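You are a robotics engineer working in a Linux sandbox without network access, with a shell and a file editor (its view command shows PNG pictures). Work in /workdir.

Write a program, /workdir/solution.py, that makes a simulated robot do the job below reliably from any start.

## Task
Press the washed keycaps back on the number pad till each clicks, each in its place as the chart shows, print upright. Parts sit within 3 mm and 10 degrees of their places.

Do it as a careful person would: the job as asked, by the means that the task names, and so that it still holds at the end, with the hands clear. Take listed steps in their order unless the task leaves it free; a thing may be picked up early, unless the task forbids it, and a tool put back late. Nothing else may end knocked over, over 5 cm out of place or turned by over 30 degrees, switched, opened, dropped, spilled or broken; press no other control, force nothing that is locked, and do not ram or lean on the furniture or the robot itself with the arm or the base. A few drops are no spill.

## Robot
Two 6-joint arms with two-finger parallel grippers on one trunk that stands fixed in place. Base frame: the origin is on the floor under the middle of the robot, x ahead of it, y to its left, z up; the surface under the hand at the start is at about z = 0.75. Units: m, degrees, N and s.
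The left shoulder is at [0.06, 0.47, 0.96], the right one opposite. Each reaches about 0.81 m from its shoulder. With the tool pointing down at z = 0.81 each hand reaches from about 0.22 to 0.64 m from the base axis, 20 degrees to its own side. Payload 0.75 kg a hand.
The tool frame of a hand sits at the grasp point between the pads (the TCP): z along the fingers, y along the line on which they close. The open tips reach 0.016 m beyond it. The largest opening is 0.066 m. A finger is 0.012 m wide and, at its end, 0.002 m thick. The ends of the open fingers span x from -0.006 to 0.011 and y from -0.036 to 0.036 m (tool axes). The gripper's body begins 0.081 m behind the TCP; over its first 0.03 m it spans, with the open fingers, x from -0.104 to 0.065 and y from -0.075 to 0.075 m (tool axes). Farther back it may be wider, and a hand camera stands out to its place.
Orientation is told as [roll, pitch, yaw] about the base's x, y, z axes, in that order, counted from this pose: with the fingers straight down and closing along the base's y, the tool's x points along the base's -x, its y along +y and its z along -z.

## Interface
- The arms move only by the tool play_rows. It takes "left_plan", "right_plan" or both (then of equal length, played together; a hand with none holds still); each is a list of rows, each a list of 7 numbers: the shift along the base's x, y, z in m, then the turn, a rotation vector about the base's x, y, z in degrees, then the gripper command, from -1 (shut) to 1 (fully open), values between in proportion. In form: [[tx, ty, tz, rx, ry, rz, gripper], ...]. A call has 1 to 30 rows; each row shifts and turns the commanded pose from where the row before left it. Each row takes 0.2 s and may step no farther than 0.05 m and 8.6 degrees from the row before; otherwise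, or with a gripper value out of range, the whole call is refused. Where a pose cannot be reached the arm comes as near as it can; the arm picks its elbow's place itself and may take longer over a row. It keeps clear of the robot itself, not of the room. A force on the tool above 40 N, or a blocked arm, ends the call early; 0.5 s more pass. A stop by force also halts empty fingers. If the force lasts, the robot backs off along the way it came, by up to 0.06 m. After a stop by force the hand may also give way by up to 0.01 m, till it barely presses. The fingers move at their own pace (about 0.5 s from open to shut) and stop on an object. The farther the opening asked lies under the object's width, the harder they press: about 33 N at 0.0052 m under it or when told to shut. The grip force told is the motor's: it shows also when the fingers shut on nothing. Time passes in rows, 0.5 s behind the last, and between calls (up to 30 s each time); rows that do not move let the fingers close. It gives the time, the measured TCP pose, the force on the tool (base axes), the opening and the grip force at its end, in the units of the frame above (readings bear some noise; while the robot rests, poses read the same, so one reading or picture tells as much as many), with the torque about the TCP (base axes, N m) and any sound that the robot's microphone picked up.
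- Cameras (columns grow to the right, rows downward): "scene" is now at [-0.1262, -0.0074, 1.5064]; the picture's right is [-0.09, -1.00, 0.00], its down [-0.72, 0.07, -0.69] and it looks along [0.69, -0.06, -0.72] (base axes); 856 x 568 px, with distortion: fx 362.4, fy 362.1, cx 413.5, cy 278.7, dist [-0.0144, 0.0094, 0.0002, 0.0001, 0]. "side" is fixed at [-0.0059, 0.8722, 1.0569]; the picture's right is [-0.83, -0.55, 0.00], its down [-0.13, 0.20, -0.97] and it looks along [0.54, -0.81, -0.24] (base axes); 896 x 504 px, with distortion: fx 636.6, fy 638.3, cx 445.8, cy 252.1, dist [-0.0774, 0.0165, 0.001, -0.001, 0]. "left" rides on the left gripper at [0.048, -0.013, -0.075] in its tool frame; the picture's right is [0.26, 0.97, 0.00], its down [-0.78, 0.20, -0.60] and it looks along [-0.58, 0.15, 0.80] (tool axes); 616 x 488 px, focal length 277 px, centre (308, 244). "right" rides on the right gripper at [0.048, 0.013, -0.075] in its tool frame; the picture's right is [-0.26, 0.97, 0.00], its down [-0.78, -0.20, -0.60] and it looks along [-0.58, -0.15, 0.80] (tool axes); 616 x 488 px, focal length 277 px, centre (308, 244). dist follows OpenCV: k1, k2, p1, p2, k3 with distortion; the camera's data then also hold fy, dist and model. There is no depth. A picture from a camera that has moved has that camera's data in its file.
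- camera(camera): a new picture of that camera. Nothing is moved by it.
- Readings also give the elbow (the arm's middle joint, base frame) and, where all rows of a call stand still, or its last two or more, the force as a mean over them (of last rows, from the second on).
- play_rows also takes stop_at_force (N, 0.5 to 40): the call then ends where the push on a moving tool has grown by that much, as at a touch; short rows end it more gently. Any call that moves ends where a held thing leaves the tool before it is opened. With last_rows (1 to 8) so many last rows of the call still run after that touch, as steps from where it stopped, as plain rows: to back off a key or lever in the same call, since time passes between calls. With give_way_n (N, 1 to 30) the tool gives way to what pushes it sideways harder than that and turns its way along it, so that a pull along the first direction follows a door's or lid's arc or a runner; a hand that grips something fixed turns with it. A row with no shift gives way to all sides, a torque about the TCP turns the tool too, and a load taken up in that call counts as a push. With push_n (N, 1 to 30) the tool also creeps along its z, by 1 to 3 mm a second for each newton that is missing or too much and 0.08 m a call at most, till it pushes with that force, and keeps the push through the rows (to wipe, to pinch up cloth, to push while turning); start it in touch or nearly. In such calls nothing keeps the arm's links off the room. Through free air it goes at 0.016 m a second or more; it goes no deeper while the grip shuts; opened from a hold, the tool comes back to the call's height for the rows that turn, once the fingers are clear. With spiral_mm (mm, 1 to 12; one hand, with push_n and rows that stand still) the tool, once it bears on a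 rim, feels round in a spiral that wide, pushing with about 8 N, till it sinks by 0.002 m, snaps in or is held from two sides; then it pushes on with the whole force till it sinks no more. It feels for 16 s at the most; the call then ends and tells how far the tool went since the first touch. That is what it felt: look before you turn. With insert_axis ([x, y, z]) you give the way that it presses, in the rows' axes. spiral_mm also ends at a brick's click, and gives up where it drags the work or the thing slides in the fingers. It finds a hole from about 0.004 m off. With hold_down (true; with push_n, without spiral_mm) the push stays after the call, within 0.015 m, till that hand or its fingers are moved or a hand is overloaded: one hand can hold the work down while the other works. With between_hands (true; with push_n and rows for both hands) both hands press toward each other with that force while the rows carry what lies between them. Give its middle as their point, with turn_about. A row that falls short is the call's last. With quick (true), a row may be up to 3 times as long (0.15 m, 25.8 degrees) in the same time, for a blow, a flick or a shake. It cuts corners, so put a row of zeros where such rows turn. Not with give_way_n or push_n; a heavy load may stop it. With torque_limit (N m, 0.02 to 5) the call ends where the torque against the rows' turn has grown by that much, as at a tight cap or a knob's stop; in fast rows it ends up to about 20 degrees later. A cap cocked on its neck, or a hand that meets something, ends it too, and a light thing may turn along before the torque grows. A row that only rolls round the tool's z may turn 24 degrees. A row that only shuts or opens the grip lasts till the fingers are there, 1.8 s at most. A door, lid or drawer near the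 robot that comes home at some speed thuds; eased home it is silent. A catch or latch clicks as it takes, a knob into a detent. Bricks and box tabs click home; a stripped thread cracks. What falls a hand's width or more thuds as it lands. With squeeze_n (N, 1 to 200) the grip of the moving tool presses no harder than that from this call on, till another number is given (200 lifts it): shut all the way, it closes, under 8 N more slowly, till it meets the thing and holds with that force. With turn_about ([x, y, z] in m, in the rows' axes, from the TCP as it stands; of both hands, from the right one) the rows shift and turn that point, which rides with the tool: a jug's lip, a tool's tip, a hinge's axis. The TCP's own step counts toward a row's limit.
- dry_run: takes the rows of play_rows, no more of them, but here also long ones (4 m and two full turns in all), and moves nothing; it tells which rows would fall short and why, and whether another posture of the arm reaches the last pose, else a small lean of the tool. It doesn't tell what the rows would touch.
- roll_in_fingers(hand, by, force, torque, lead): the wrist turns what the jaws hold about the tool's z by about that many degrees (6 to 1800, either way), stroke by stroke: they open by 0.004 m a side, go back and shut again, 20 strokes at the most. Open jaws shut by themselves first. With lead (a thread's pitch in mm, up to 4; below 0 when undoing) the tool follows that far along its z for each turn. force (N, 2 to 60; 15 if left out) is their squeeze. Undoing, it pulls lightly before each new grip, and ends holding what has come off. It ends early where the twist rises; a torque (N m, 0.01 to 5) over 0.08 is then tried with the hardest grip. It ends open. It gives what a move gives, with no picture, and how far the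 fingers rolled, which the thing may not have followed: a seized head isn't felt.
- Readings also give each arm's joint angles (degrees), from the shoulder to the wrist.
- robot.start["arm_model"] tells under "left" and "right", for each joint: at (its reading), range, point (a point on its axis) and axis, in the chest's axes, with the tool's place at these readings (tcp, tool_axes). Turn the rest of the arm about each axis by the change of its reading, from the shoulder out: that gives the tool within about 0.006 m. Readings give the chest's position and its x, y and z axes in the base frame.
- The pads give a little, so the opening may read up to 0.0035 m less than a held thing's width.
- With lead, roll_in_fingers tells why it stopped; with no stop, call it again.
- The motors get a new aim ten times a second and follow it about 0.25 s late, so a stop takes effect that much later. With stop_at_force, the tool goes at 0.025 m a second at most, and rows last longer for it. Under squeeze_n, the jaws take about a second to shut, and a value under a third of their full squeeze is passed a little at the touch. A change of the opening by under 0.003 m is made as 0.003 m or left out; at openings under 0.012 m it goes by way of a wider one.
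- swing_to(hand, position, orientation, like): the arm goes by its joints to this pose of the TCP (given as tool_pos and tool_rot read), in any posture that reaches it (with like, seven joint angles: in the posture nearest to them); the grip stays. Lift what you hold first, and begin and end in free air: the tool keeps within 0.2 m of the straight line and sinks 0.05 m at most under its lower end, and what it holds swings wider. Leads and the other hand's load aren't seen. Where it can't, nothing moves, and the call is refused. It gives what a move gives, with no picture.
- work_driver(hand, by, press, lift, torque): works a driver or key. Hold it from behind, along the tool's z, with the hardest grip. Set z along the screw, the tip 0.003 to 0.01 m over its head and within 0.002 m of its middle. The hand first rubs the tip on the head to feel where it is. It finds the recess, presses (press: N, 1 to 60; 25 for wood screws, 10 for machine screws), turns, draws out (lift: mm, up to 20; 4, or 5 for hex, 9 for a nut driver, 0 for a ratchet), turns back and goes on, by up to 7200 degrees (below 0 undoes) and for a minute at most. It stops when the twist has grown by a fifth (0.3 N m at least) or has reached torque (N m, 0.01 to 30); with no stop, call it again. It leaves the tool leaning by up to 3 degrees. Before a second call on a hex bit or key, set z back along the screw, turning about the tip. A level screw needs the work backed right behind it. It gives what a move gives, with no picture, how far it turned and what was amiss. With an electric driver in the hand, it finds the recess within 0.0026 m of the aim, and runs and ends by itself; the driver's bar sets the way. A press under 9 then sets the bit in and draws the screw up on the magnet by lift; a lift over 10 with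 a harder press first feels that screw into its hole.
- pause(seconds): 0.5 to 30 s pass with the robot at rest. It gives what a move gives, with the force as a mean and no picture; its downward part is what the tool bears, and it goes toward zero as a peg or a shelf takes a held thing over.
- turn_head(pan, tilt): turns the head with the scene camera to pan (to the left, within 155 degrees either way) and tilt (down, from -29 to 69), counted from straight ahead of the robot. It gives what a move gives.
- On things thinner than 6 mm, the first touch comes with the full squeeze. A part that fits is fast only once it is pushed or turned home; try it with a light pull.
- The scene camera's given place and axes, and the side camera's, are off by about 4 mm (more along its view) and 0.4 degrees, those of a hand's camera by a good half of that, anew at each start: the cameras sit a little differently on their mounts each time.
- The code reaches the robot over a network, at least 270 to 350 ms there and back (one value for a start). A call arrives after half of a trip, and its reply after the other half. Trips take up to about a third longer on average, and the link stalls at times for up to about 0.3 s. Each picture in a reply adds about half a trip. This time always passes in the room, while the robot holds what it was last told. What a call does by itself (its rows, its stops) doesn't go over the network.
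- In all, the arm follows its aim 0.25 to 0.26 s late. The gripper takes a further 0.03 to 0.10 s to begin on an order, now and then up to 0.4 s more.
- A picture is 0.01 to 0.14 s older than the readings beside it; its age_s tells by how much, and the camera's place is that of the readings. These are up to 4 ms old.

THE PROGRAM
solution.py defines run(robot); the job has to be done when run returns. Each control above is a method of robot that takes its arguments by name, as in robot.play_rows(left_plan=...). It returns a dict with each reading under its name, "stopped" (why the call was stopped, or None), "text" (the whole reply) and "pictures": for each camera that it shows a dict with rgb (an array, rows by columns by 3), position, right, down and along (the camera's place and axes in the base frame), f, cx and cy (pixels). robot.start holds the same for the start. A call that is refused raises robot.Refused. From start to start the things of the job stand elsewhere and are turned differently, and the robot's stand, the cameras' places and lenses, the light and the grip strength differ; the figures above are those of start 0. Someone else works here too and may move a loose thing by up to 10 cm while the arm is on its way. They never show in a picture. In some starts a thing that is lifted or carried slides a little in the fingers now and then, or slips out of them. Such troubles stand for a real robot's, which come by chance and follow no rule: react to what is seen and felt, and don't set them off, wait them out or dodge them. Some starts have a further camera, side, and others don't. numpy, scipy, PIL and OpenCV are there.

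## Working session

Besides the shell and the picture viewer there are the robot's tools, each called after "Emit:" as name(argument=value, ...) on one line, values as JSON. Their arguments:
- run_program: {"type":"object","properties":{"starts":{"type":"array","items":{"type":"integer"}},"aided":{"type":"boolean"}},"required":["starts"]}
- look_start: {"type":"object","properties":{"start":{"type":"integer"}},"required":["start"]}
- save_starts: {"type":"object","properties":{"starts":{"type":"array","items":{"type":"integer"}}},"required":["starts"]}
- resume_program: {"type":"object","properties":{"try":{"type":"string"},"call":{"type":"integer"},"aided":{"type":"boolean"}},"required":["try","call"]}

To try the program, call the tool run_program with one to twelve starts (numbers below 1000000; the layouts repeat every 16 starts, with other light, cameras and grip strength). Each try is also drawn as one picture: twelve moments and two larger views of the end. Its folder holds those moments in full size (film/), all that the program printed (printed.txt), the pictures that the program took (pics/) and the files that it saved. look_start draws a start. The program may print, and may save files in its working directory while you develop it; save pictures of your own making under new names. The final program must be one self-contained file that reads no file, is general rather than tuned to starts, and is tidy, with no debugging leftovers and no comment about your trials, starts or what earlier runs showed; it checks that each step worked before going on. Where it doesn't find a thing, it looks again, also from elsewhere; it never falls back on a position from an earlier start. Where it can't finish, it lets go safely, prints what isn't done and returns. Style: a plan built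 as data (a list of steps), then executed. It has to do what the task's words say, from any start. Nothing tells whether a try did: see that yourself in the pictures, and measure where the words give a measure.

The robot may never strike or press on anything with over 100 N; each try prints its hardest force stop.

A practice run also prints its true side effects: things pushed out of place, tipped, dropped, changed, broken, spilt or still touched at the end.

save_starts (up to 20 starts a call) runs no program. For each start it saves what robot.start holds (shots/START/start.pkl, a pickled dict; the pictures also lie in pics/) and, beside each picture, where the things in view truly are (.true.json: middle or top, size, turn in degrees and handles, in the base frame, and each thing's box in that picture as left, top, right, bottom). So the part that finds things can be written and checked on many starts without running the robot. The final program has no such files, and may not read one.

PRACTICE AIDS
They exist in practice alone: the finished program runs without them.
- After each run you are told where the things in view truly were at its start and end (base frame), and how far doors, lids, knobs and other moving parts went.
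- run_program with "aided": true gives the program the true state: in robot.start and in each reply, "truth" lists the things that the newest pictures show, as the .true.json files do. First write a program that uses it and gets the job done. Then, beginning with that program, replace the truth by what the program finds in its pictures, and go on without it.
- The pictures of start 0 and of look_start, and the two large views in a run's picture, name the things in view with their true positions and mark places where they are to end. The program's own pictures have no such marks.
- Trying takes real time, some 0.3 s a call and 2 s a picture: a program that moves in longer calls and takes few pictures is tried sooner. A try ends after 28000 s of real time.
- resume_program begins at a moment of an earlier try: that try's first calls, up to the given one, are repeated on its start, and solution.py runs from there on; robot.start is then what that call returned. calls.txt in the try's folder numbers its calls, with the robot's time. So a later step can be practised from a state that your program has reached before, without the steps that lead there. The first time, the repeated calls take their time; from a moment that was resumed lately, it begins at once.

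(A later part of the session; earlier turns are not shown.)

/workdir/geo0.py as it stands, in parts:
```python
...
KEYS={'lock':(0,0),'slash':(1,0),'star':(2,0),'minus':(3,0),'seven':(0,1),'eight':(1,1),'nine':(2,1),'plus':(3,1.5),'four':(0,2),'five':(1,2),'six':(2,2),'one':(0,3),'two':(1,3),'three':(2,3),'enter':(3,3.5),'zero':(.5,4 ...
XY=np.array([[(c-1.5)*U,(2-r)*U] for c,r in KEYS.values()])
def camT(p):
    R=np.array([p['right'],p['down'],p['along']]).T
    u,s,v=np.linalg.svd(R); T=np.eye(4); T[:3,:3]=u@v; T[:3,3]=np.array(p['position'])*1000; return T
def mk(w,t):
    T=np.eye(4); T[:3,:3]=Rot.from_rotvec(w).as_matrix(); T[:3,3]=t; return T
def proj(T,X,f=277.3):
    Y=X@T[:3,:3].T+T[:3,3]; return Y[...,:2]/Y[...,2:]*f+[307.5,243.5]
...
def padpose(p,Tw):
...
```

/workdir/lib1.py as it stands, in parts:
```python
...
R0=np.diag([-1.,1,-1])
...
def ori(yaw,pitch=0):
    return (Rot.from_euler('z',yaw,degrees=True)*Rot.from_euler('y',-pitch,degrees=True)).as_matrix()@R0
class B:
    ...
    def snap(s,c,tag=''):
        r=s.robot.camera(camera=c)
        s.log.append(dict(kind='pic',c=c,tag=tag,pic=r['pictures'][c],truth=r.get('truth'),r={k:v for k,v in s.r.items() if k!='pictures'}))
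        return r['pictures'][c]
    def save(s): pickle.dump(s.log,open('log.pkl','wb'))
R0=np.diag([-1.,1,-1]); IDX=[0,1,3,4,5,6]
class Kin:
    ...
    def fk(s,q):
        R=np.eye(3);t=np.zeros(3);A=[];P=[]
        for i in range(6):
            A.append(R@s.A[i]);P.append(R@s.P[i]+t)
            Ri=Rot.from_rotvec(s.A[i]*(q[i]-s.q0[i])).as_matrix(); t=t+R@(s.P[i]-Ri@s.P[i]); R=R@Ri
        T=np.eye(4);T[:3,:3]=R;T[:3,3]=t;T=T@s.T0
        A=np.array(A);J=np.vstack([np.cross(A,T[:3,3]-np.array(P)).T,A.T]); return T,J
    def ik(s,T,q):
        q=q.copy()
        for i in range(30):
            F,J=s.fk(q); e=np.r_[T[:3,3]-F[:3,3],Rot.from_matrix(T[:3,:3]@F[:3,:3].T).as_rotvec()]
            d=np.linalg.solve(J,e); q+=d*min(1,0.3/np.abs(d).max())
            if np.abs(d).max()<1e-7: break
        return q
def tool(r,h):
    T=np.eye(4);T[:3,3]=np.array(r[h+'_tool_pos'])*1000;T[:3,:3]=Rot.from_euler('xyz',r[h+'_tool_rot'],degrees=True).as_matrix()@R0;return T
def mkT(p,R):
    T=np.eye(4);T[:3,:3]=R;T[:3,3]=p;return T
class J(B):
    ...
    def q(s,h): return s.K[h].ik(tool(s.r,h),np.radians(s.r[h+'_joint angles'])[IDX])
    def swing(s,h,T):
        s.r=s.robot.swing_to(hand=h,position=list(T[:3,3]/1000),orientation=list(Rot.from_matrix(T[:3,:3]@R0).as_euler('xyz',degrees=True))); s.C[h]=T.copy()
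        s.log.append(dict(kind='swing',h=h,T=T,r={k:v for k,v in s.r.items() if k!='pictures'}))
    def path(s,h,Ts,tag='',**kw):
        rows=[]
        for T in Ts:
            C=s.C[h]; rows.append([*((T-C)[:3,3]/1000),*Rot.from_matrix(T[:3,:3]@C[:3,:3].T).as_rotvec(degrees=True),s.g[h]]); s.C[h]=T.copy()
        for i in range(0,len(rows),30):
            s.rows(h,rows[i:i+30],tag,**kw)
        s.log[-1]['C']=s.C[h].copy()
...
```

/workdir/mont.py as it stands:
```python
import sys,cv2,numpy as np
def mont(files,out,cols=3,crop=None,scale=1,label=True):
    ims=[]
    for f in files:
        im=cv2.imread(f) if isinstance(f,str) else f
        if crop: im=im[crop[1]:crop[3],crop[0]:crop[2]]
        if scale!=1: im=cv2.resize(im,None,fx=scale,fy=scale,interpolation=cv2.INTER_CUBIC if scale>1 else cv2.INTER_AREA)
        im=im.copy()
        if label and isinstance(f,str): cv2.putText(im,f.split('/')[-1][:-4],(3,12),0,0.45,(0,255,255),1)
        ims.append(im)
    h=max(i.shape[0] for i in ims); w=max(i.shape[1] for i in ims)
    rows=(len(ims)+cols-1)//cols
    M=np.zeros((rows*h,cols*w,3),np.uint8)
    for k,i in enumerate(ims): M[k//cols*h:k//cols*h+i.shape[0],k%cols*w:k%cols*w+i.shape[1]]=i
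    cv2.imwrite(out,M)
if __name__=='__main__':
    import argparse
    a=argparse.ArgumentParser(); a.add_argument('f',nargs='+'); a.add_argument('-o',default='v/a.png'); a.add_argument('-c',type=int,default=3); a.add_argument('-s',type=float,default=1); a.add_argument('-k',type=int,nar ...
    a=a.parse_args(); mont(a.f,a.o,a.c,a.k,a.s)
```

View /workdir/v/a.png

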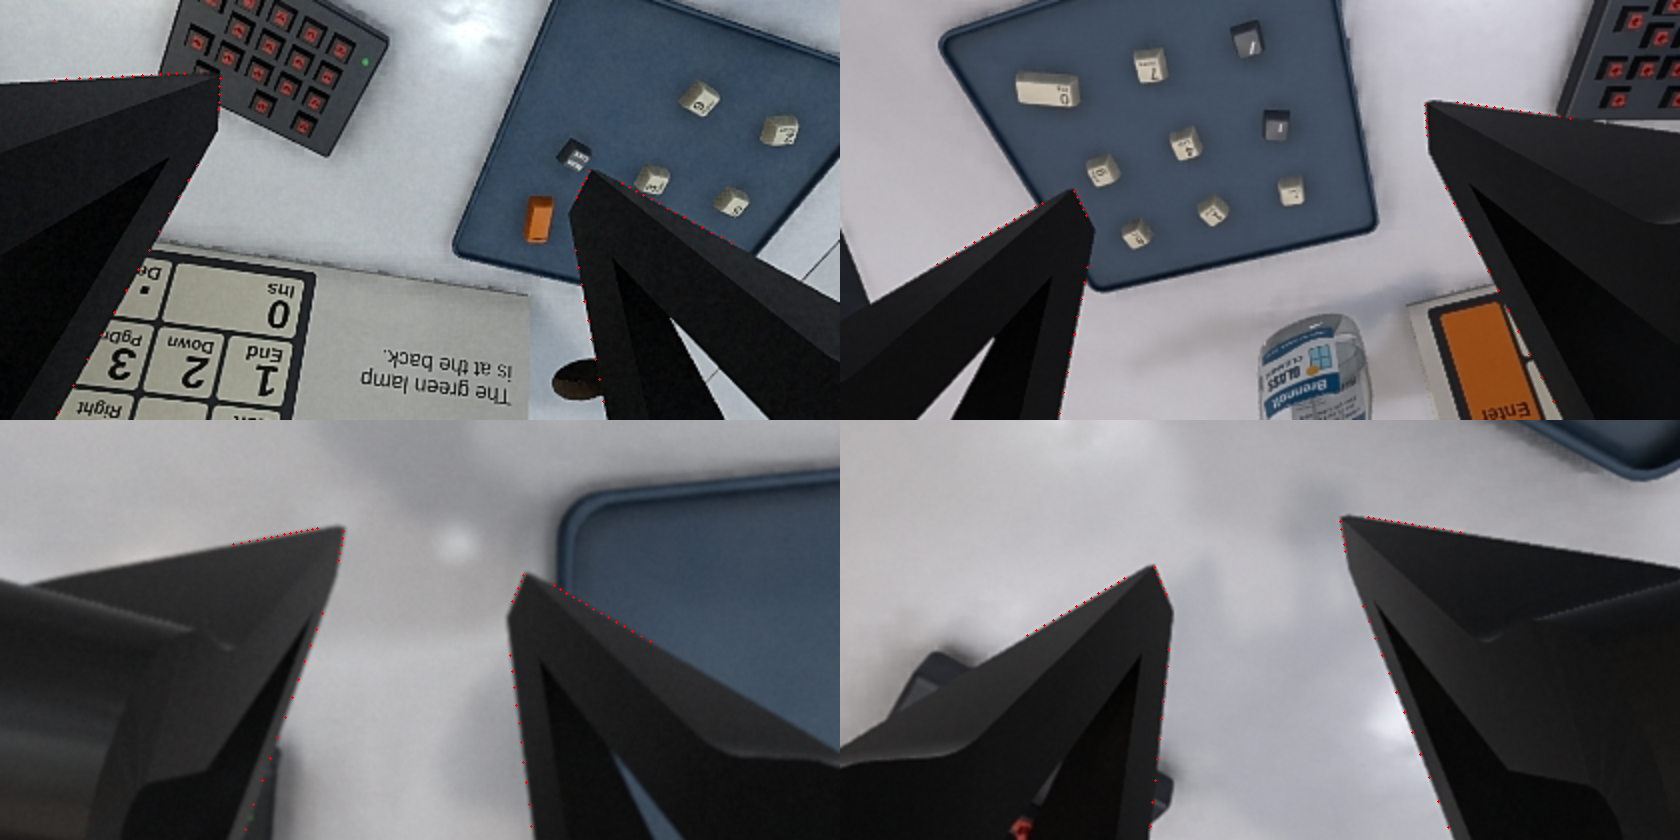

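```bash
cd /workdir; cat > cap0.py <<'E'
from geo0 import *
from mont import mont
np.set_printoptions(suppress=True,linewidth=200,precision=2)
def ring(hx,hy,r,n=3):
    a=np.linspace(0,np.pi/2,n); o=[]
    for k,(sx,sy) in enumerate([(1,1),(-1,1),(-1,-1),(1,-1)]): o+= [[sx*(hx-r)+r*np.cos(t+k*np.pi/2),sy*(hy-r)+r*np.sin(t+k*np.pi/2)] for t in a]
    return np.array(o)
def verts(p,ex=(0,0)):
    a,H,rb,rt=p[:4]
    return np.vstack([np.c_[ring(9.025+ex[0],9.025+ex[1],rb),np.full(12,-H)],np.c_[ring(a+ex[0],a+ex[1],rt),np.zeros(12)]])
def silh(T,V):
    uv=proj(T,V); h=cv2.convexHull(uv.astype(np.float32),returnPoints=False).ravel(); o=[]
    for i,j in zip(h,np.roll(h,-1)):
        L=np.linalg.norm(uv[i]-uv[j]); n=int(L/2.5)
        o+=[(i,j,(k+.5)/n) for k in range(n)]
    o=np.array(o); i,j,t=o[:,0].astype(int),o[:,1].astype(int),o[:,2:]
    d=uv[j]-uv[i]; n=np.c_[d[:,1],-d[:,0]]/np.linalg.norm(d,axis=1)[:,None]; P=uv[i]*(1-t)+uv[j]*t; n*=np.sign(((P-uv.mean(0))*n).sum(1))[:,None]
    return i,j,t,P,n
def search(g,P,n,rng):
    s=np.arange(-rng,rng+.01,0.25); Q=P[:,None]+s[None,:,None]*n[:,None]
    pr=map_coordinates(g,[Q[...,1],Q[...,0]],order=1,mode='nearest'); d=-gaussian_filter(pr,(0,2),order=(0,1),mode='nearest')
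    i=np.clip(d.argmax(1),1,len(s)-2); r=np.arange(len(i)); a,b,c=d[r,i-1],d[r,i],d[r,i+1]
    return P+(s[i]+0.25*np.clip((a-c)/(2*(a-2*b+c)-1e-9),-1,1))[:,None]*n
def warm(rgb): a=rgb.astype(np.float32); return a[...,0]-0.6*a[...,2]
def fitcap(rgb,T0,p,sig=(1,1,30,30,30,30),ex=(0,0),rngs=(12,8,4,2,2)):
    g=warm(rgb); V=verts(p,ex); x=np.zeros(6)
    for rng in rngs:
        i,j,t,P,n=silh(T0@mk(x[:3]/57.3,x[3:]),V); m=search(g,P,n,rng); X=V[i]*(1-t)+V[j]*t
        r=least_squares(lambda x:np.r_[((proj(T0@mk(x[:3]/57.3,x[3:]),X)-m)*n).sum(1),x/sig*0.5],x,loss='cauchy',f_scale=max(.3,rng/5)); x=r.x
    return T0@mk(x[:3]/57.3,x[3:]),np.median(np.abs(r.fun)),(i,j,t,m,n)
def findcap(rgb,T0):
    g=cv2.GaussianBlur(warm(rgb),(0,0),1.5); n,l,st,c=cv2.connectedComponentsWithStats((g>8).astype(np.uint8))
    u=proj(T0,np.array([[0,0,-5.]]))[0]; d=np.linalg.norm(c-u,axis=1)+1000*((st[:,4]<200)|(st[:,4]>9000)); k=d.argmin()
    T=T0.copy(); T[:2,3]+=(c[k]-u)/277.3*T0[2,3]; return T
if __name__=='__main__':
    L=pickle.load(open('runs/003_start0/log.pkl','rb')); p=np.array([6.7,11.6,1.2,1.2]); D=[]
    for e in L:
        if e['kind']=='pic' and e['tag'] in KEYS:
            for t in e['truth']:
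                if t['name'].split()[0] in 'one two three four five six seven eight nine':
                    T0=np.linalg.inv(camT(e['pic']))@mk([0,0,np.radians(t['yaw'])],np.array(t['centre'])*1000+[0,0,11]); u=proj(T0,np.zeros((1,3)))[0]
                    if T0[2,3]>50 and 40<u[0]<570 and 40<u[1]<190 or (240<u[0]<370 and 40<u[1]<300): D.append([e['pic']['rgb'],findcap(e['pic']['rgb'],T0)])
    for it in range(3):
        F=[fitcap(rgb,T0,p) for rgb,T0 in D]; ok=[k for k,f in enumerate(F) if f[1]<0.35]
        def res(p_):
            o=[]
            for k in ok:
                i,j,t,m,n=F[k][2]; V=verts(p_); X=V[i]*(1-t)+V[j]*t; T0=F[k][0]; x0=Rot.from_matrix(D[k][1][:3,:3].T@T0[:3,:3]).as_rotvec(degrees=True)
                f=lambda x:np.r_[((proj(T0@mk(x[:3]/57.3,x[3:]),X)-m)*n).sum(1),(x[:2]+x0[:2])*.5]
                f0=f(np.zeros(6)); Jm=np.array([(f(np.eye(6)[a]*.01)-f0)/.01 for a in range(6)]).T; o.append(f0-Jm@np.linalg.lstsq(Jm,f0,rcond=None)[0])
            return np.concatenate(o)
        p=least_squares(res,p,loss='cauchy',f_scale=0.3,diff_step=1e-3).x; print(len(D),len(ok),p,np.median([f[1] for f in F]))
    ims=[]
    for k in ok[:24]:
        T=F[k][0]; u=proj(T,np.array([[0,0,-5.]]))[0].round(); im=cv2.resize(cv2.getRectSubPix(D[k][0][...,::-1].copy(),(71,71),tuple(u)),None,fx=4,fy=4,interpolation=cv2.INTER_CUBIC); im=(255*(im/255)**.7).astype(np.uint8)
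        v=(proj(T,verts(p))-u+35.5)*4-.5
        for rr in(v[:12],v[12:]): cv2.polylines(im,[(rr*16).astype(np.int32)],True,(0,0,255),1,cv2.LINE_AA,4)
        ims.append(im)
    mont(ims[:18],'v/a.png',6)
E
OMP_NUM_THREADS=1 python3 cap0.py
```

```text
20 20 [ 6.82 10.82  0.77  0.68] 0.1400277398969753
20 20 [ 6.73 11.22  0.28 -0.17] 0.136416191343315
20 20 [ 6.86 11.08  0.33 -0.14] 0.13814435125375762
```

View /workdir/v/a.png

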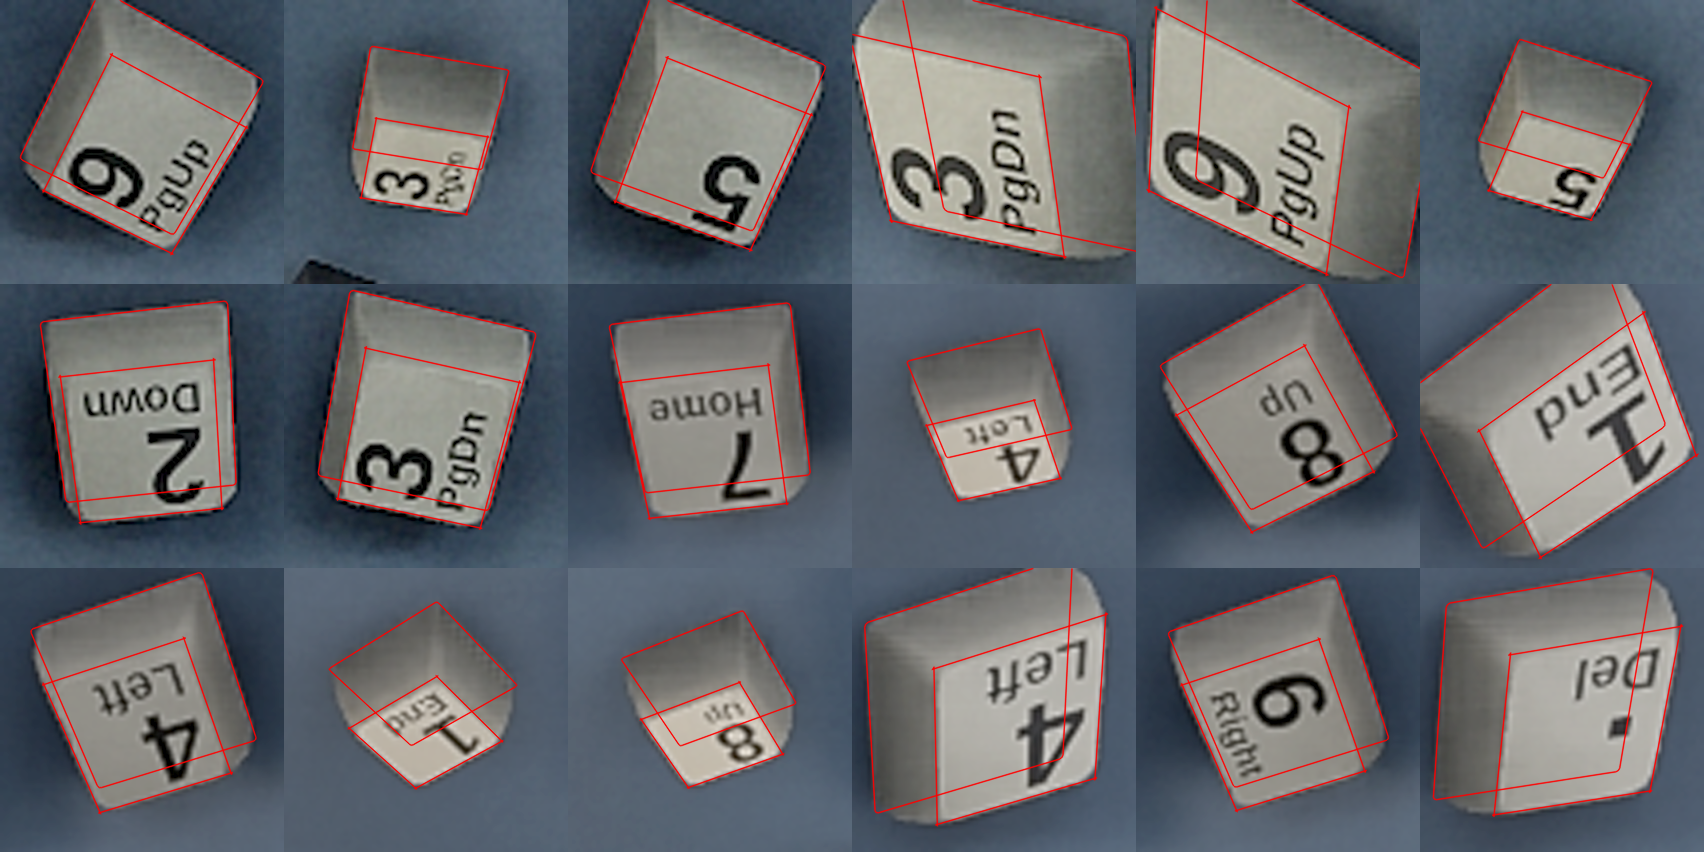

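```bash
cd /workdir; python3 - <<'E'
s=open('cap0.py').read()
s=s.replace("np.zeros(12)]])","np.zeros(12)],np.c_[ring(p[5]+ex[0],p[5]+ex[1],rb),np.full(12,p[4]-H)]])").replace("p=np.array([6.7,11.6,1.2,1.2])","p=np.array([6.6,11.6,1.0,0.8,4.5,9.0])").replace("v[12:])","v[12:24],v[24:])")
open('cap0.py','w').write(s)
E
OMP_NUM_THREADS=1 python3 cap0.py
```

```text
20 20 [ 7.07 11.27  1.43  1.3   4.85  8.81] 0.13274706424735594
20 20 [ 7.16 11.42  1.14  1.61  5.65  8.66] 0.11366602504495374
20 20 [ 7.18 11.44  1.09  1.66  5.85  8.63] 0.10449100591239302
```

```bash
cd /workdir; cat > lib2.py <<'E'
import cv2
from scipy.optimize import least_squares
from scipy.ndimage import map_coordinates, gaussian_filter
np.set_printoptions(suppress=True,linewidth=200,precision=2)
inv=np.linalg.inv
FS=np.array([[[9.314,3.455,12],[14.194,13.688,-12]],[[8.5,.253,15.395],[2,.064,14.99]],[[-2.673,.547,11],[-20.795,5.487,-40]]])
def nominal(h):
    s=1 if h=='left' else -1
    return mkT([47.7,-12.7*s,-75.45],Rot.from_matrix([[.256*s,-.7757,-.5768],[.9667,.2055*s,.1525*s],[0,-.5967,.8025]]).as_matrix())
def mount(rgb,h,op=66.):
    g=rgb.astype(np.float32).mean(2); X=[];D=[];I=[]
    for sg in(1,-1):
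        for (a,b),n in zip(FS,(14,6,14)):
            t=np.linspace(.08,.92,n)[:,None]; X.append((a+(b-a)*t)*[1,sg,1]+[0,sg*op/2,0]); D.append(np.tile((b-a)*[1,sg,1],(n,1))); I.append(np.tile([3,sg*(op/2+5),-2],(n,1)))
    X,D,I=map(np.vstack,(X,D,I)); x=np.zeros(6); M=lambda x:mk([0,0,0],x[3:])@nominal(h)@mk(x[:3]/57.3,[0,0,0])
    for rng in(22,12,6,3,2):
        T=inv(M(x)); uv=proj(T,X); d=proj(T,X+D*1e-3)-uv; n=np.c_[d[:,1],-d[:,0]]/np.linalg.norm(d,axis=1)[:,None]; n*=np.sign(((uv-proj(T,I))*n).sum(1))[:,None]
        m=search(-np.log(g+15) if rng>3 else -g,uv,n,rng)
        r=least_squares(lambda x:np.r_[((proj(inv(M(x)),X)-m)*n).sum(1),x/[.15,.15,.15,2,2,2]*.3],x,loss='cauchy',f_scale=max(.3,rng/6)); x=r.x
    print('mount',h,x,np.median(np.abs(r.fun)).round(2)); return M(x)
def rv(R): return Rot.from_matrix(R[:3,:3]).as_rotvec(degrees=True)
def tr(x,y,z): return mk([0,0,0],[x,y,z])
def rz(a): return mk([0,0,np.radians(a)],[0,0,0])
def ry(a): return mk([0,np.radians(a),0],[0,0,0])
def rx(a): return mk([np.radians(a),0,0],[0,0,0])
FLIP=mkT([0,0,0],R0)
CP=(6.9,11.5,1.2,1.2,5,8.9)
class S(J):
    def __init__(s,robot):
        super().__init__(robot)
        s.cen={h:np.radians([0,-1,-.65,0,.05,0]) for h in s.K}; s.half={h:np.radians([.18,.85,.45,.2,.2,.2]) for h in s.K}
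        s.M={h:mount(robot.start['pictures'][h]['rgb'],h) for h in s.K}
    def T(s,h): return tool(s.r,h)
    def cam(s,h): return s.T(h)@s.M[h]
    def fine(s,h,T,tag='',n=None,learn=True,**kw):
        K=s.K[h]; q=s.q(h); qt=K.ik(T,q); d=qt-q; sg=np.clip(d/np.radians(.06),-1,1); lead=s.cen[h]+sg*s.half[h]
        n=n or int(max(2,np.ceil(np.linalg.norm((T-s.T(h))[:3,3])/12),np.ceil(np.degrees(np.abs(d)).sum()/6)))
        s.path(h,[K.fk(q+d*min(1,(i+1)/n)+lead)[0] for i in range(n+1)],**kw)
        q1=s.q(h); mv=(np.abs(q1-q)>np.radians(.15))&(np.abs(sg)==1)
        if learn: s.cen[h]+=0.6*mv*(qt-q1)
        if tag: print(tag,'err',(s.T(h)-T)[:3,3],rv(s.T(h)@inv(T)),'dq',np.degrees(d),'eq',np.degrees(q1-qt),'F',s.r[h+'_contact_force'],s.r['stopped'] or '',s.sound())
    def sound(s): return [l for l in s.r['text'].split('\n') if 'sound' in l.lower() or 'click' in l.lower()] or ''
    def grip(s,h,mm,**kw):
        s.g[h]=float(np.clip(mm/33-1,-1,1)); s.path(h,[s.C[h]]*1,**kw); print('opening',s.r[h+'_opening'],s.r[h+'_grip_force'],s.sound())
E
(cat lib1.py; sed -n '/^U=/,/^if __name__/p' geo0.py | head -n -1; sed -n '/^def ring/,/^if __name__/p' cap0.py | head -n -1; cat lib2.py) > lib3.py
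cat lib3.py > solution.py; cat >> solution.py <<'E'
def run(robot):
  b=S(robot)
  try:
    h='left'; T={t['name'].split()[0]:t for t in robot.start['truth']}
    pad=tr(454,139,766.5)@rz(-14)@tr(0,-4,0)
    b.swing('right',mkT([395,35,815],ori(62,-85)))
    name='three'; t=T[name]; cap=tr(*(np.array(t['centre'])*1000+[0,0,6]))@rz(t['yaw'])
    G=rz(180)@FLIP@tr(-3.7,0,5-15.2)   # tool in cap frame
    b.swing(h,tr(0,0,100)@cap@G); b.grip(h,32); b.fine(h,tr(0,0,25)@cap@G,'hover')
    for dz in(12,None):
        p=b.snap(h,'cap'); T0=findcap(p['rgb'],inv(b.cam(h))@cap); Tc,e,_=fitcap(p['rgb'],T0,CP); cap=b.cam(h)@Tc; print('cap',cap[:3,3],rv(cap@rz(-t['yaw'])),e)
        if dz: b.fine(h,tr(0,0,dz)@cap@G,'near'); b.fine(h,tr(0,0,dz)@cap@G,'near')
    b.fine(h,cap@G,'down'); b.fine(h,cap@G,'down')
    def held(tag,I):
        p=b.snap(h,tag); Tc,e,_=fitcap(p['rgb'],inv(b.M[h])@I,CP,sig=(3,3,30,30,30,30),rngs=(6,4,2,2)); I=b.M[h]@Tc; print(tag,'in hand',I[:3,3],rv(G@I),round(e,2)); return I,p
    I,_=held('open',inv(G))
    b.grip(h,0,squeeze_n=15); I,_=held('shut',I)
    b.fine(h,tr(0,0,40)@b.T(h),'lift'); I,_=held('lifted',I)
    seat=tr(*XY[list(KEYS).index(name)],0)
    b.fine(h,tr(0,0,50)@pad@seat@inv(I),'over')
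    for z in(26,20,20,17,16,15,14,13,12,11,10,9,8,7,6):
        I,p=held('z',I); Tp,n,rms=padpose(dict(rgb=p['rgb'],position=b.cam(h)[:3,3]/1000,right=b.cam(h)[:3,0],down=b.cam(h)[:3,1],along=b.cam(h)[:3,2]),pad); pad=b.cam(h)@Tp
        rel=inv(pad@seat)@b.T(h)@I; print('   pad',n,round(rms,2),pad[:3,3],rv(pad),'REL',rel[:3,3],rv(rel))
        if z<=17: b.snap('right','obs')
        if z>=17: goal=pad@seat@inv(I); n0=pad[:3,2]
        b.fine(h,tr(*(n0*z))@goal,'to %d'%z,learn=z>=17)
    b.grip(h,24); b.snap('right','obs'); b.fine(h,tr(0,0,20)@b.T(h),'up'); b.snap('right','obs'); b.snap(h,'after')
  finally: b.save()
E
```

```text
(no output)
```

Emit:
run_program(starts=[0], aided=true)

```text
start 0: the program crashed; ended at 1 s after 1 calls; force stops 0; side effects: none; picture: runs/005_start0/film.png
truly, at the start (base frame, m): number pad middle [0.454, 0.139, 0.758], turned -14.0 degrees; lock keycap middle [0.465, 0.353, 0.76], turned -102.0 degrees; slash keycap middle [0.386, -0.116, 0.76], turned -88.0 degrees; star keycap middle [0.523, 0.482, 0.76], turned -101.0 degrees; minus keycap middle [0.445, -0.112, 0.76], turned -17.0 degrees; seven keycap middle [0.386, -0.179, 0.76], turned -97.0 degrees; eight keycap middle [0.506, -0.235, 0.76], turned -77.0 degrees; nine keycap middle [0.404, 0.414, 0.76], turned 168.0 degrees; plus keycap middle [0.522, 0.411, 0.76], turned -104.0 degrees; four keycap middle [0.443, -0.175, 0.76], turned -86.0 degrees; five keycap middle [0.468, 0.484, 0.76], turned -96.0 degrees; six keycap middle [0.448, -0.238, 0.76], turned 4.0 degrees; one keycap middle [0.5, -0.172, 0.76], turned -65.0 degrees; two keycap middle [0.408, 0.481, 0.76], turned -68.0 degrees; three keycap middle [0.467, 0.417, 0.76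], turned -177.0 degrees; enter keycap middle [0.523, 0.351, 0.76], turned -75.0 degrees
truly, at the end (base frame, m): number pad middle [0.454, 0.139, 0.758], turned -14.0 degrees; lock keycap middle [0.465, 0.353, 0.76], turned -102.0 degrees; slash keycap middle [0.386, -0.116, 0.76], turned -88.0 degrees; star keycap middle [0.523, 0.482, 0.76], turned -101.0 degrees; minus keycap middle [0.445, -0.112, 0.76], turned -17.0 degrees; seven keycap middle [0.386, -0.179, 0.76], turned -97.0 degrees; eight keycap middle [0.506, -0.235, 0.76], turned -77.0 degrees; nine keycap middle [0.404, 0.414, 0.76], turned 168.0 degrees; plus keycap middle [0.522, 0.411, 0.76], turned -104.0 degrees; four keycap middle [0.443, -0.175, 0.76], turned -86.0 degrees; five keycap middle [0.468, 0.484, 0.76], turned -96.0 degrees; six keycap middle [0.448, -0.238, 0.76], turned 4.0 degrees; one keycap middle [0.5, -0.172, 0.76], turned -65.0 degrees; two keycap middle [0.408, 0.481, 0.76], turned -68.0 degrees; three keycap middle [0.467, 0.417, 0.76], turned -177.0 degrees; enter keycap middle [0.523, 0.351, 0.76], turned -75.0 degrees
mount left [-0.02  0.17 -0.27 -0.11  2.17  0.71] 0.13
mount right [-0.12 -0.12  0.12  4.5   1.97 -1.03] 0.11
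Traceback (most recent call last):
  File "solution.py", line 183, in run
    b.swing('right',mkT([395,35,815],ori(62,-85)))
    ~~~~~~~^^^^^^^^^^^^^^^^^^^^^^^^^^^^^^^^^^^^^^^
  File "solution.py", line 59, in swing
    s.r=s.robot.swing_to(hand=h,position=list(T[:3,3]/1000),orientation=list(Rot.from_matrix(T[:3,:3]@R0).as_euler('xyz',degrees=True))); s.C[h]=T.copy()
        ~~~~~~~~~~~~~~~~^^^^^^^^^^^^^^^^^^^^^^^^^^^^^^^^^^^^^^^^^^^^^^^^^^^^^^^^^^^^^^^^^^^^^^^^^^^^^^^^^^^^^^^^^^^^^^^^^^^^^^^^^^^^^^^^
Refused: it found no way there; nothing moved
```

```bash
cd /workdir; sed -i "s/b.swing('right',mkT(\[395,35,815\],ori(62,-85)))/b.swing('right',mkT([400,20,870],ori(60,50))); b.fine('right',mkT([425,70,800],ori(60,52)))/" solution.py
```

```text
(no output)
```

Emit:
run_program(starts=[0], aided=true)

```text
start 0: the program crashed; ended at 40 s after 22 calls; force stops 0; side effects: pad three is still touched; picture: runs/006_start0/film.png
truly, at the start (base frame, m): number pad middle [0.454, 0.139, 0.758], turned -14.0 degrees; lock keycap middle [0.465, 0.353, 0.76], turned -102.0 degrees; slash keycap middle [0.386, -0.116, 0.76], turned -88.0 degrees; star keycap middle [0.523, 0.482, 0.76], turned -101.0 degrees; minus keycap middle [0.445, -0.112, 0.76], turned -17.0 degrees; seven keycap middle [0.386, -0.179, 0.76], turned -97.0 degrees; eight keycap middle [0.506, -0.235, 0.76], turned -77.0 degrees; nine keycap middle [0.404, 0.414, 0.76], turned 168.0 degrees; plus keycap middle [0.522, 0.411, 0.76], turned -104.0 degrees; four keycap middle [0.443, -0.175, 0.76], turned -86.0 degrees; five keycap middle [0.468, 0.484, 0.76], turned -96.0 degrees; six keycap middle [0.448, -0.238, 0.76], turned 4.0 degrees; one keycap middle [0.5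, -0.172, 0.76], turned -65.0 degrees; two keycap middle [0.408, 0.481, 0.76], turned -68.0 degrees; three keycap middle [0.467, 0.417, 0.76], turned -177.0 degrees; enter keycap middle [0.523, 0.351, 0.76], turned -75.0 degrees
truly, at the end (base frame, m): number pad middle [0.454, 0.139, 0.758], turned -14.0 degrees; lock keycap middle [0.465, 0.353, 0.76], turned -102.0 degrees; slash keycap middle [0.386, -0.116, 0.76], turned -88.0 degrees; star keycap middle [0.523, 0.482, 0.76], turned -101.0 degrees; minus keycap middle [0.445, -0.112, 0.76], turned -17.0 degrees; seven keycap middle [0.386, -0.179, 0.76], turned -97.0 degrees; eight keycap middle [0.506, -0.235, 0.76], turned -77.0 degrees; nine keycap middle [0.404, 0.414, 0.76], turned 168.0 degrees; plus keycap middle [0.522, 0.411, 0.76], turned -104.0 degrees; four keycap middle [0.443, -0.175, 0.76], turned -86.0 degrees; five keycap middle [0.468, 0.484, 0.76], turned -96.0 degrees; six keycap middle [0.448, -0.238, 0.76], turned 4.0 degrees; one keycap middle [0.5, -0.172, 0.76], turned -65.0 degrees; two keycap middle [0.408, 0.481, 0.76], turned -68.0 degrees; three keycap middle [0.476, 0.157, 0.799], turned -38.0 degrees; enter keycap middle [0.523, 0.351, 0.76], turned -75.0 degrees
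[ 0.16  4.13 -0.06] 0.14418279999157202
down err [-0.51 -0.45  0.18] [0.12 0.09 0.04] dq [ 0.03  1.26  0.49  0.11 -1.95 -0.29] eq [ 0.12 -0.03  0.02 -0.13  0.12  0.25] F [1.0, 0.0, 2.4]  
down err [-0.01 -0.55 -0.12] [ 0.13 -0.11  0.04] dq [-0.12  0.03 -0.02  0.13 -0.12 -0.25] eq [ 0.14 -0.02  0.07 -0.17 -0.14  0.3 ] F [-1.4, 0.2, 0.4]  
open in hand [3.76 0.71 9.57] [-0.43  0.5   0.31] 0.16
opening 0.016 13.1 
shut in hand [ 3.85  0.2  10.28] [ 2.72 -1.76 -0.98] 0.21
lift err [-0.4  0.2  0.5] [ 0.01 -0.1  -0.  ] dq [ 0.   -4.86 -0.91 -0.05  5.77  0.08] eq [-0.01 -0.17  0.19 -0.02 -0.11 -0.  ] F [-0.1, -0.3, -4.4]  
lifted in hand [ 3.43  0.11 10.47] [ 2.29 -4.49 -0.95] 0.25
over err [19.94 46.78 -3.5 ] [ -2.15  -0.42 -25.44] dq [ 33.35  19.01 -37.38   3.65  17.53 196.45] eq [ -5.29  -2.41   5.31  -0.21  -2.44 -30.94] F [-6.3, 6.1, 0.4]  
z in hand [ 3.16 -0.14 10.29] [ 0.77 -7.41 -0.05] 0.21
   pad 11 0.08 [452.48 137.39 773.17] [ -0.78   1.74 -14.62] REL [ 7.17 46.51 41.06] [ -2.74  -4.86 -23.85]
to 26 err [18.31 44.24  6.23] [ -4.57  -2.36 -23.35] dq [  4.55   7.43 -11.15   1.47   7.74  28.52] eq [ -4.73  -5.51   9.18  -0.79  -5.94 -28.57] F [-7.4, 5.0, 0.7]  
z in hand [ 3.   -0.18 10.43] [ 0.37 -8.44  0.32] 0.17
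   pad 11 0.13 [452.76 137.24 773.38] [ -0.83   1.77 -14.51] REL [ 6.22 46.04 33.05] [ -3.69  -3.96 -23.2 ]
Traceback (most recent call last):
  File "solution.py", line 203, in run
    b.fine(h,tr(*(n0*z))@goal,'to %d'%z,learn=z>=17)
    ~~~~~~^^^^^^^^^^^^^^^^^^^^^^^^^^^^^^^^^^^^^^^^^^
  File "solution.py", line 171, in fine
    s.path(h,[K.fk(q+d*min(1,(i+1)/n)+lead)[0] for i in range(n+1)],**kw)
    ~~~~~~^^^^^^^^^^^^^^^^^^^^^^^^^^^^^^^^^^^^^^^^^^^^^^^^^^^^^^^^^^^^^^^
  File "solution.py", line 66, in path
    s.rows(h,rows[i:i+30],tag,**kw)
    ~~~~~~^^^^^^^^^^^^^^^^^^^^^^^^^
  File "solution.py", line 13, in rows
    s.r=s.robot.play_rows(**{h+'_plan':[[float(x) for x in r] for r in rows]},**kw)
        ~~~~~~~~~~~~~~~~~^^^^^^^^^^^^^^^^^^^^^^^^^^^^^^^^^^^^^^^^^^^^^^^^^^^^^^^^^^
Refused: row 1 steps farther than a row can; nothing moved
```

```bash
cd /workdir; d=$(ls -d runs/* | tail -1); cut -c1-190 $d/printed.txt | head -34
```

```text
mount left [-0.02  0.17 -0.27 -0.11  2.17  0.71] 0.13
mount right [-0.12 -0.12  0.12  4.5   1.97 -1.03] 0.11
opening 0.032 0.1 
hover err [ 2.11 -0.09  0.6 ] [ 0.09  0.11 -0.1 ] dq [ -0.04   8.03   3.46   0.19 -11.72  -0.03] eq [ 0.01  0.28 -0.67 -0.11  0.5  -0.02] F [1.1, -0.1, 2.0]  
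cap [466.58 417.3  767.02] [0.07 4.23 0.12] 0.1276857233362205
near err [ 0.18 -0.59  0.58] [-0.28 -0.23 -0.01] dq [-0.28  3.41 -2.98  0.68  3.66 -0.5 ] eq [-0.04 -0.17  0.17  0.31 -0.26 -0.26] F [-6.0, 0.3, 1.0]  
near err [ 0.78  0.31 -0.42] [0.2  0.09 0.05] dq [ 0.04  0.17 -0.17 -0.31  0.26  0.26] eq [ 0.03  0.22 -0.3  -0.23  0.2   0.24] F [-5.1, 1.4, 1.4]  
cap [466.79 417.19 767.21] [ 0.16  4.13 -0.06] 0.14418279999157202
down err [-0.51 -0.45  0.18] [0.12 0.09 0.04] dq [ 0.03  1.26  0.49  0.11 -1.95 -0.29] eq [ 0.12 -0.03  0.02 -0.13  0.12  0.25] F [1.0, 0.0, 2.4]  
down err [-0.01 -0.55 -0.12] [ 0.13 -0.11  0.04] dq [-0.12  0.03 -0.02  0.13 -0.12 -0.25] eq [ 0.14 -0.02  0.07 -0.17 -0.14  0.3 ] F [-1.4, 0.2, 0.4]  
open in hand [3.76 0.71 9.57] [-0.43  0.5   0.31] 0.16
opening 0.016 13.1 
shut in hand [ 3.85  0.2  10.28] [ 2.72 -1.76 -0.98] 0.21
lift err [-0.4  0.2  0.5] [ 0.01 -0.1  -0.  ] dq [ 0.   -4.86 -0.91 -0.05  5.77  0.08] eq [-0.01 -0.17  0.19 -0.02 -0.11 -0.  ] F [-0.1, -0.3, -4.4]  
lifted in hand [ 3.43  0.11 10.47] [ 2.29 -4.49 -0.95] 0.25
over err [19.94 46.78 -3.5 ] [ -2.15  -0.42 -25.44] dq [ 33.35  19.01 -37.38   3.65  17.53 196.45] eq [ -5.29  -2.41   5.31  -0.21  -2.44 -30.94] F [-6.3, 6.1, 0.4]  
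z in hand [ 3.16 -0.14 10.29] [ 0.77 -7.41 -0.05] 0.21
   pad 11 0.08 [452.48 137.39 773.17] [ -0.78   1.74 -14.62] REL [ 7.17 46.51 41.06] [ -2.74  -4.86 -23.85]
to 26 err [18.31 44.24  6.23] [ -4.57  -2.36 -23.35] dq [  4.55   7.43 -11.15   1.47   7.74  28.52] eq [ -4.73  -5.51   9.18  -0.79  -5.94 -28.57] F [-7.4, 5.0, 0.7]  
z in hand [ 3.   -0.18 10.43] [ 0.37 -8.44  0.32] 0.17
   pad 11 0.13 [452.76 137.24 773.38] [ -0.83   1.77 -14.51] REL [ 6.22 46.04 33.05] [ -3.69  -3.96 -23.2 ]
Traceback (most recent call last):
  File "solution.py", line 203, in run
    b.fine(h,tr(*(n0*z))@goal,'to %d'%z,learn=z>=17)
    ~~~~~~^^^^^^^^^^^^^^^^^^^^^^^^^^^^^^^^^^^^^^^^^^
  File "solution.py", line 171, in fine
    s.path(h,[K.fk(q+d*min(1,(i+1)/n)+lead)[0] for i in range(n+1)],**kw)
    ~~~~~~^^^^^^^^^^^^^^^^^^^^^^^^^^^^^^^^^^^^^^^^^^^^^^^^^^^^^^^^^^^^^^^
  File "solution.py", line 66, in path
    s.rows(h,rows[i:i+30],tag,**kw)
```

```bash
cd /workdir; d=$(ls -d runs/* | tail -1); python3 mont.py $(ls $d/pics/*left.png | tail -5) -k 240 130 370 250 -s 2.8 -c 5
```

```text
(no output)
```

View /workdir/v/a.png

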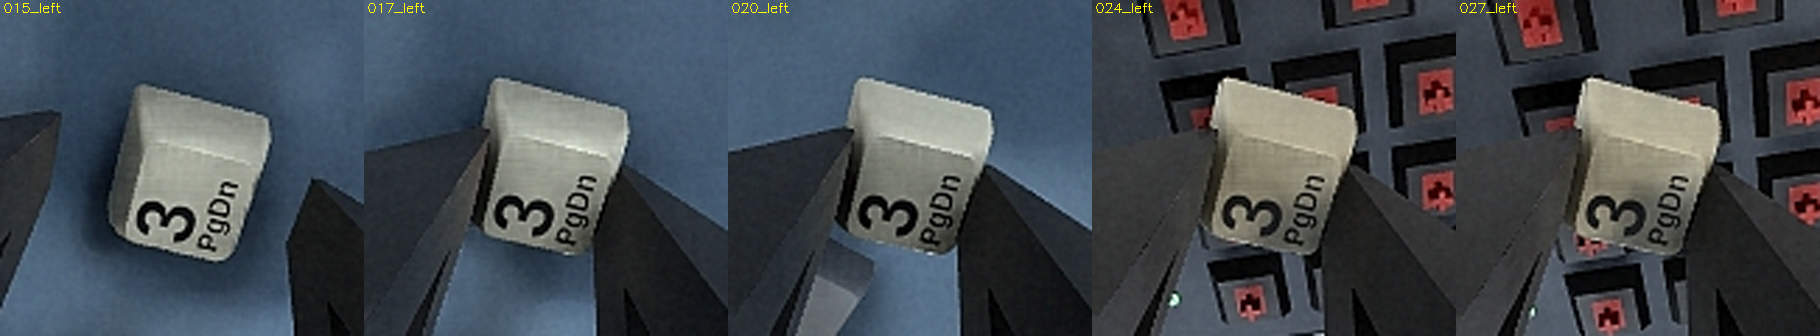

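```bash
cd /workdir; cat >> lib3.py <<'E'
import builtins
_f=open('dbg.txt','w')
def print(*a): builtins.print(*a,file=_f,flush=True)
E
cat lib3.py > solution.py; cat >> solution.py <<'E'
def run(robot):
  b=S(robot)
  try:
    h='left'; T={t['name'].split()[0]:t for t in robot.start['truth']}
    pad=tr(454,139,766.5)@rz(-14)@tr(0,-4,0)
    b.swing('right',mkT([400,20,870],ori(60,50))); b.fine('right',mkT([425,70,800],ori(60,52)))
    name='three'; t=T[name]; cap=tr(*(np.array(t['centre'])*1000+[0,0,6]))@rz(t['yaw'])
    G=rz(90)@FLIP@tr(-3.7,0,5-15.2)   # tool in cap frame
    b.swing(h,tr(0,0,100)@cap@G); b.grip(h,32); b.fine(h,tr(0,0,25)@cap@G,'hover')
    for dz in(12,None):
        p=b.snap(h,'cap'); T0=findcap(p['rgb'],inv(b.cam(h))@cap); Tc,e,_=fitcap(p['rgb'],T0,CP,sig=(.3,.3,30,30,30,30)); cap=b.cam(h)@Tc; print('cap',cap[:3,3],rv(cap@rz(-t['yaw'])),e)
        if dz: b.fine(h,tr(0,0,dz)@cap@G,'near')
    b.fine(h,cap@G,'down')
    def held(tag,I):
        p=b.snap(h,tag); Tc,e,_=fitcap(p['rgb'],inv(b.M[h])@I,CP,sig=(.05,.05,1,3,3,.1),rngs=(4,3,2,2)); I=b.M[h]@Tc; print(tag,'in hand',I[:3,3],rv(G@I),round(e,2)); return I,p
    I,_=held('open',inv(b.T(h))@cap)
    b.grip(h,0,squeeze_n=15); I,_=held('shut',I)
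    b.fine(h,tr(0,0,40)@b.T(h),'lift'); I,_=held('lifted',I)
    seat=tr(*XY[list(KEYS).index(name)],0)
    b.fine(h,tr(0,0,60)@pad@seat@inv(I),'over',n=40,learn=False); b.fine(h,tr(0,0,40)@pad@seat@inv(I),'over')
    for z in(26,20,20,17,16,15,14,13,12,11,10,9,8,7,6):
        p=b.snap(h,'z'); Tp,n,rms=padpose(dict(rgb=p['rgb'],position=b.cam(h)[:3,3]/1000,right=b.cam(h)[:3,0],down=b.cam(h)[:3,1],along=b.cam(h)[:3,2]),pad); pad=b.cam(h)@Tp
        rel=inv(pad@seat)@b.T(h)@I; print('   pad',n,round(rms,2),pad[:3,3],rv(pad),'REL',rel[:3,3],rv(rel))
        if z<=17: b.snap('right','obs')
        if z>=17: goal=pad@seat@inv(I); n0=pad[:3,2]
        b.fine(h,tr(*(n0*z))@goal,'to %d'%z,learn=z>=17)
    b.grip(h,24); b.snap('right','obs'); b.fine(h,tr(0,0,20)@b.T(h),'up'); b.snap('right','obs'); b.snap(h,'after')
  finally: b.save()
E
```

```text
(no output)
```

Emit:
run_program(starts=[0], aided=true)

```text
start 0: the program crashed; ended at 22 s after 13 calls; force stops 1, the hardest at 56 N; side effects: pad three is still touched; picture: runs/007_start0/film.png
truly, at the start (base frame, m): number pad middle [0.454, 0.139, 0.758], turned -14.0 degrees; lock keycap middle [0.465, 0.353, 0.76], turned -102.0 degrees; slash keycap middle [0.386, -0.116, 0.76], turned -88.0 degrees; star keycap middle [0.523, 0.482, 0.76], turned -101.0 degrees; minus keycap middle [0.445, -0.112, 0.76], turned -17.0 degrees; seven keycap middle [0.386, -0.179, 0.76], turned -97.0 degrees; eight keycap middle [0.506, -0.235, 0.76], turned -77.0 degrees; nine keycap middle [0.404, 0.414, 0.76], turned 168.0 degrees; plus keycap middle [0.522, 0.411, 0.76], turned -104.0 degrees; four keycap middle [0.443, -0.175, 0.76], turned -86.0 degrees; five keycap middle [0.468, 0.484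, 0.76], turned -96.0 degrees; six keycap middle [0.448, -0.238, 0.76], turned 4.0 degrees; one keycap middle [0.5, -0.172, 0.76], turned -65.0 degrees; two keycap middle [0.408, 0.481, 0.76], turned -68.0 degrees; three keycap middle [0.467, 0.417, 0.76], turned -177.0 degrees; enter keycap middle [0.523, 0.351, 0.76], turned -75.0 degrees
truly, at the end (base frame, m): number pad middle [0.454, 0.139, 0.758], turned -14.0 degrees; lock keycap middle [0.466, 0.353, 0.76], turned -102.0 degrees; slash keycap middle [0.386, -0.116, 0.76], turned -88.0 degrees; star keycap middle [0.524, 0.482, 0.76], turned -101.0 degrees; minus keycap middle [0.445, -0.112, 0.76], turned -17.0 degrees; seven keycap middle [0.386, -0.179, 0.76], turned -97.0 degrees; eight keycap middle [0.506, -0.235, 0.76], turned -77.0 degrees; nine keycap middle [0.404, 0.414, 0.76], turned 168.0 degrees; plus keycap middle [0.522, 0.411, 0.76], turned -104.0 degrees; four keycap middle [0.443, -0.175, 0.76], turned -86.0 degrees; five keycap middle [0.468, 0.484, 0.76], turned -96.0 degrees; six keycap middle [0.448, -0.238, 0.76], turned 4.0 degrees; one keycap middle [0.5, -0.172, 0.76], turned -65.0 degrees; two keycap middle [0.408, 0.481, 0.76], turned -68.0 degrees; three keycap middle [0.469, 0.417, 0.76], turned 179.0 degrees; enter keycap middle [0.523, 0.351, 0.76], turned -75.0 degrees
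Traceback (most recent call last):
  File "solution.py", line 198, in run
    b.fine(h,tr(0,0,40)@b.T(h),'lift'); I,_=held('lifted',I)
    ~~~~~~^^^^^^^^^^^^^^^^^^^^^^^^^^^^
  File "solution.py", line 171, in fine
    s.path(h,[K.fk(q+d*min(1,(i+1)/n)+lead)[0] for i in range(n+1)],**kw)
    ~~~~~~^^^^^^^^^^^^^^^^^^^^^^^^^^^^^^^^^^^^^^^^^^^^^^^^^^^^^^^^^^^^^^^
  File "solution.py", line 66, in path
    s.rows(h,rows[i:i+30],tag,**kw)
    ~~~~~~^^^^^^^^^^^^^^^^^^^^^^^^^
  File "solution.py", line 13, in rows
    s.r=s.robot.play_rows(**{h+'_plan':[[float(x) for x in r] for r in rows]},**kw)
        ~~~~~~~~~~~~~~~~~^^^^^^^^^^^^^^^^^^^^^^^^^^^^^^^^^^^^^^^^^^^^^^^^^^^^^^^^^^
Refused: row 1 steps farther than a row can; nothing moved
```

```bash
cd /workdir; d=$(ls -d runs/* | tail -1); sed 's/dq.*F/F/' $d/dbg.txt | tr -s ' '; python3 mont.py $(ls $d/pics/*right.png | tail -14) -k 230 120 390 250 -s 2.2 -c 5
```

```text
mount left [-0.02 0.17 -0.27 -0.11 2.17 0.71] 0.13
mount right [-0.12 -0.12 0.12 4.5 1.97 -1.03] 0.11
opening 0.032 0.1 
hover err [ 1.21 -0.21 0.7 ] [ 0.01 -0.1 0.3 ] F [0.5, -0.7, 2.9] 
cap [466.2 418.33 767.75] [ 0.17 -0.07 -0.02] 0.14215656760236758
near err [1.22 1.29 0.06] [ 0.25 -0.31 -0.18] F [1.3, -0.1, 2.5] 
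cap [463.16 464.64 709.01] [ 0.17 -0.04 -8.32] 0.4694647315568078
down err [ 6.19 -33.62 51.1 ] [-0.51 -0.64 4.02] F [-2.7, 0.7, 5.1] stopped in row 6 (left hand): the force on the tool passed its limit at 56 N (the readings are from after the stop); the commanded pose is now the measured one 
open in hand [37.2 -8.46 61. ] [-0.48 -0.65 1.75] 0.52
opening 0.0173 12.9 
shut in hand [37.83 -8.04 60.99] [-0.47 -0.65 1.05] 0.72
```

View /workdir/v/a.png

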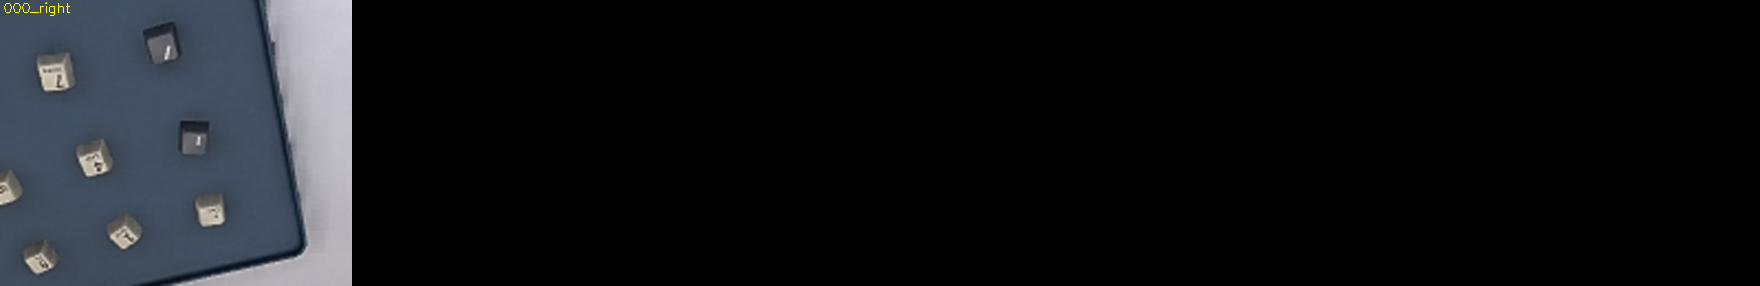

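```bash
cd /workdir; python3 - <<'E'
s=open('solution.py').read()
s=s.replace("T0=findcap(p['rgb'],inv(b.cam(h))@cap); Tc,e,_=fitcap(p['rgb'],T0,CP,sig=(.3,.3,30,30,30,30));","T0=inv(b.cam(h))@cap; Tc,e,_=fitcap(p['rgb'],T0,CP,sig=(.3,.3,30,30,30,30),rngs=(12,8,4,2,2) if dz else (4,3,2,2)); assert e<0.25 and np.linalg.norm((Tc-T0)[:3,3])<10;")
open('solution.py','w').write(s)
E
```

```text
(no output)
```

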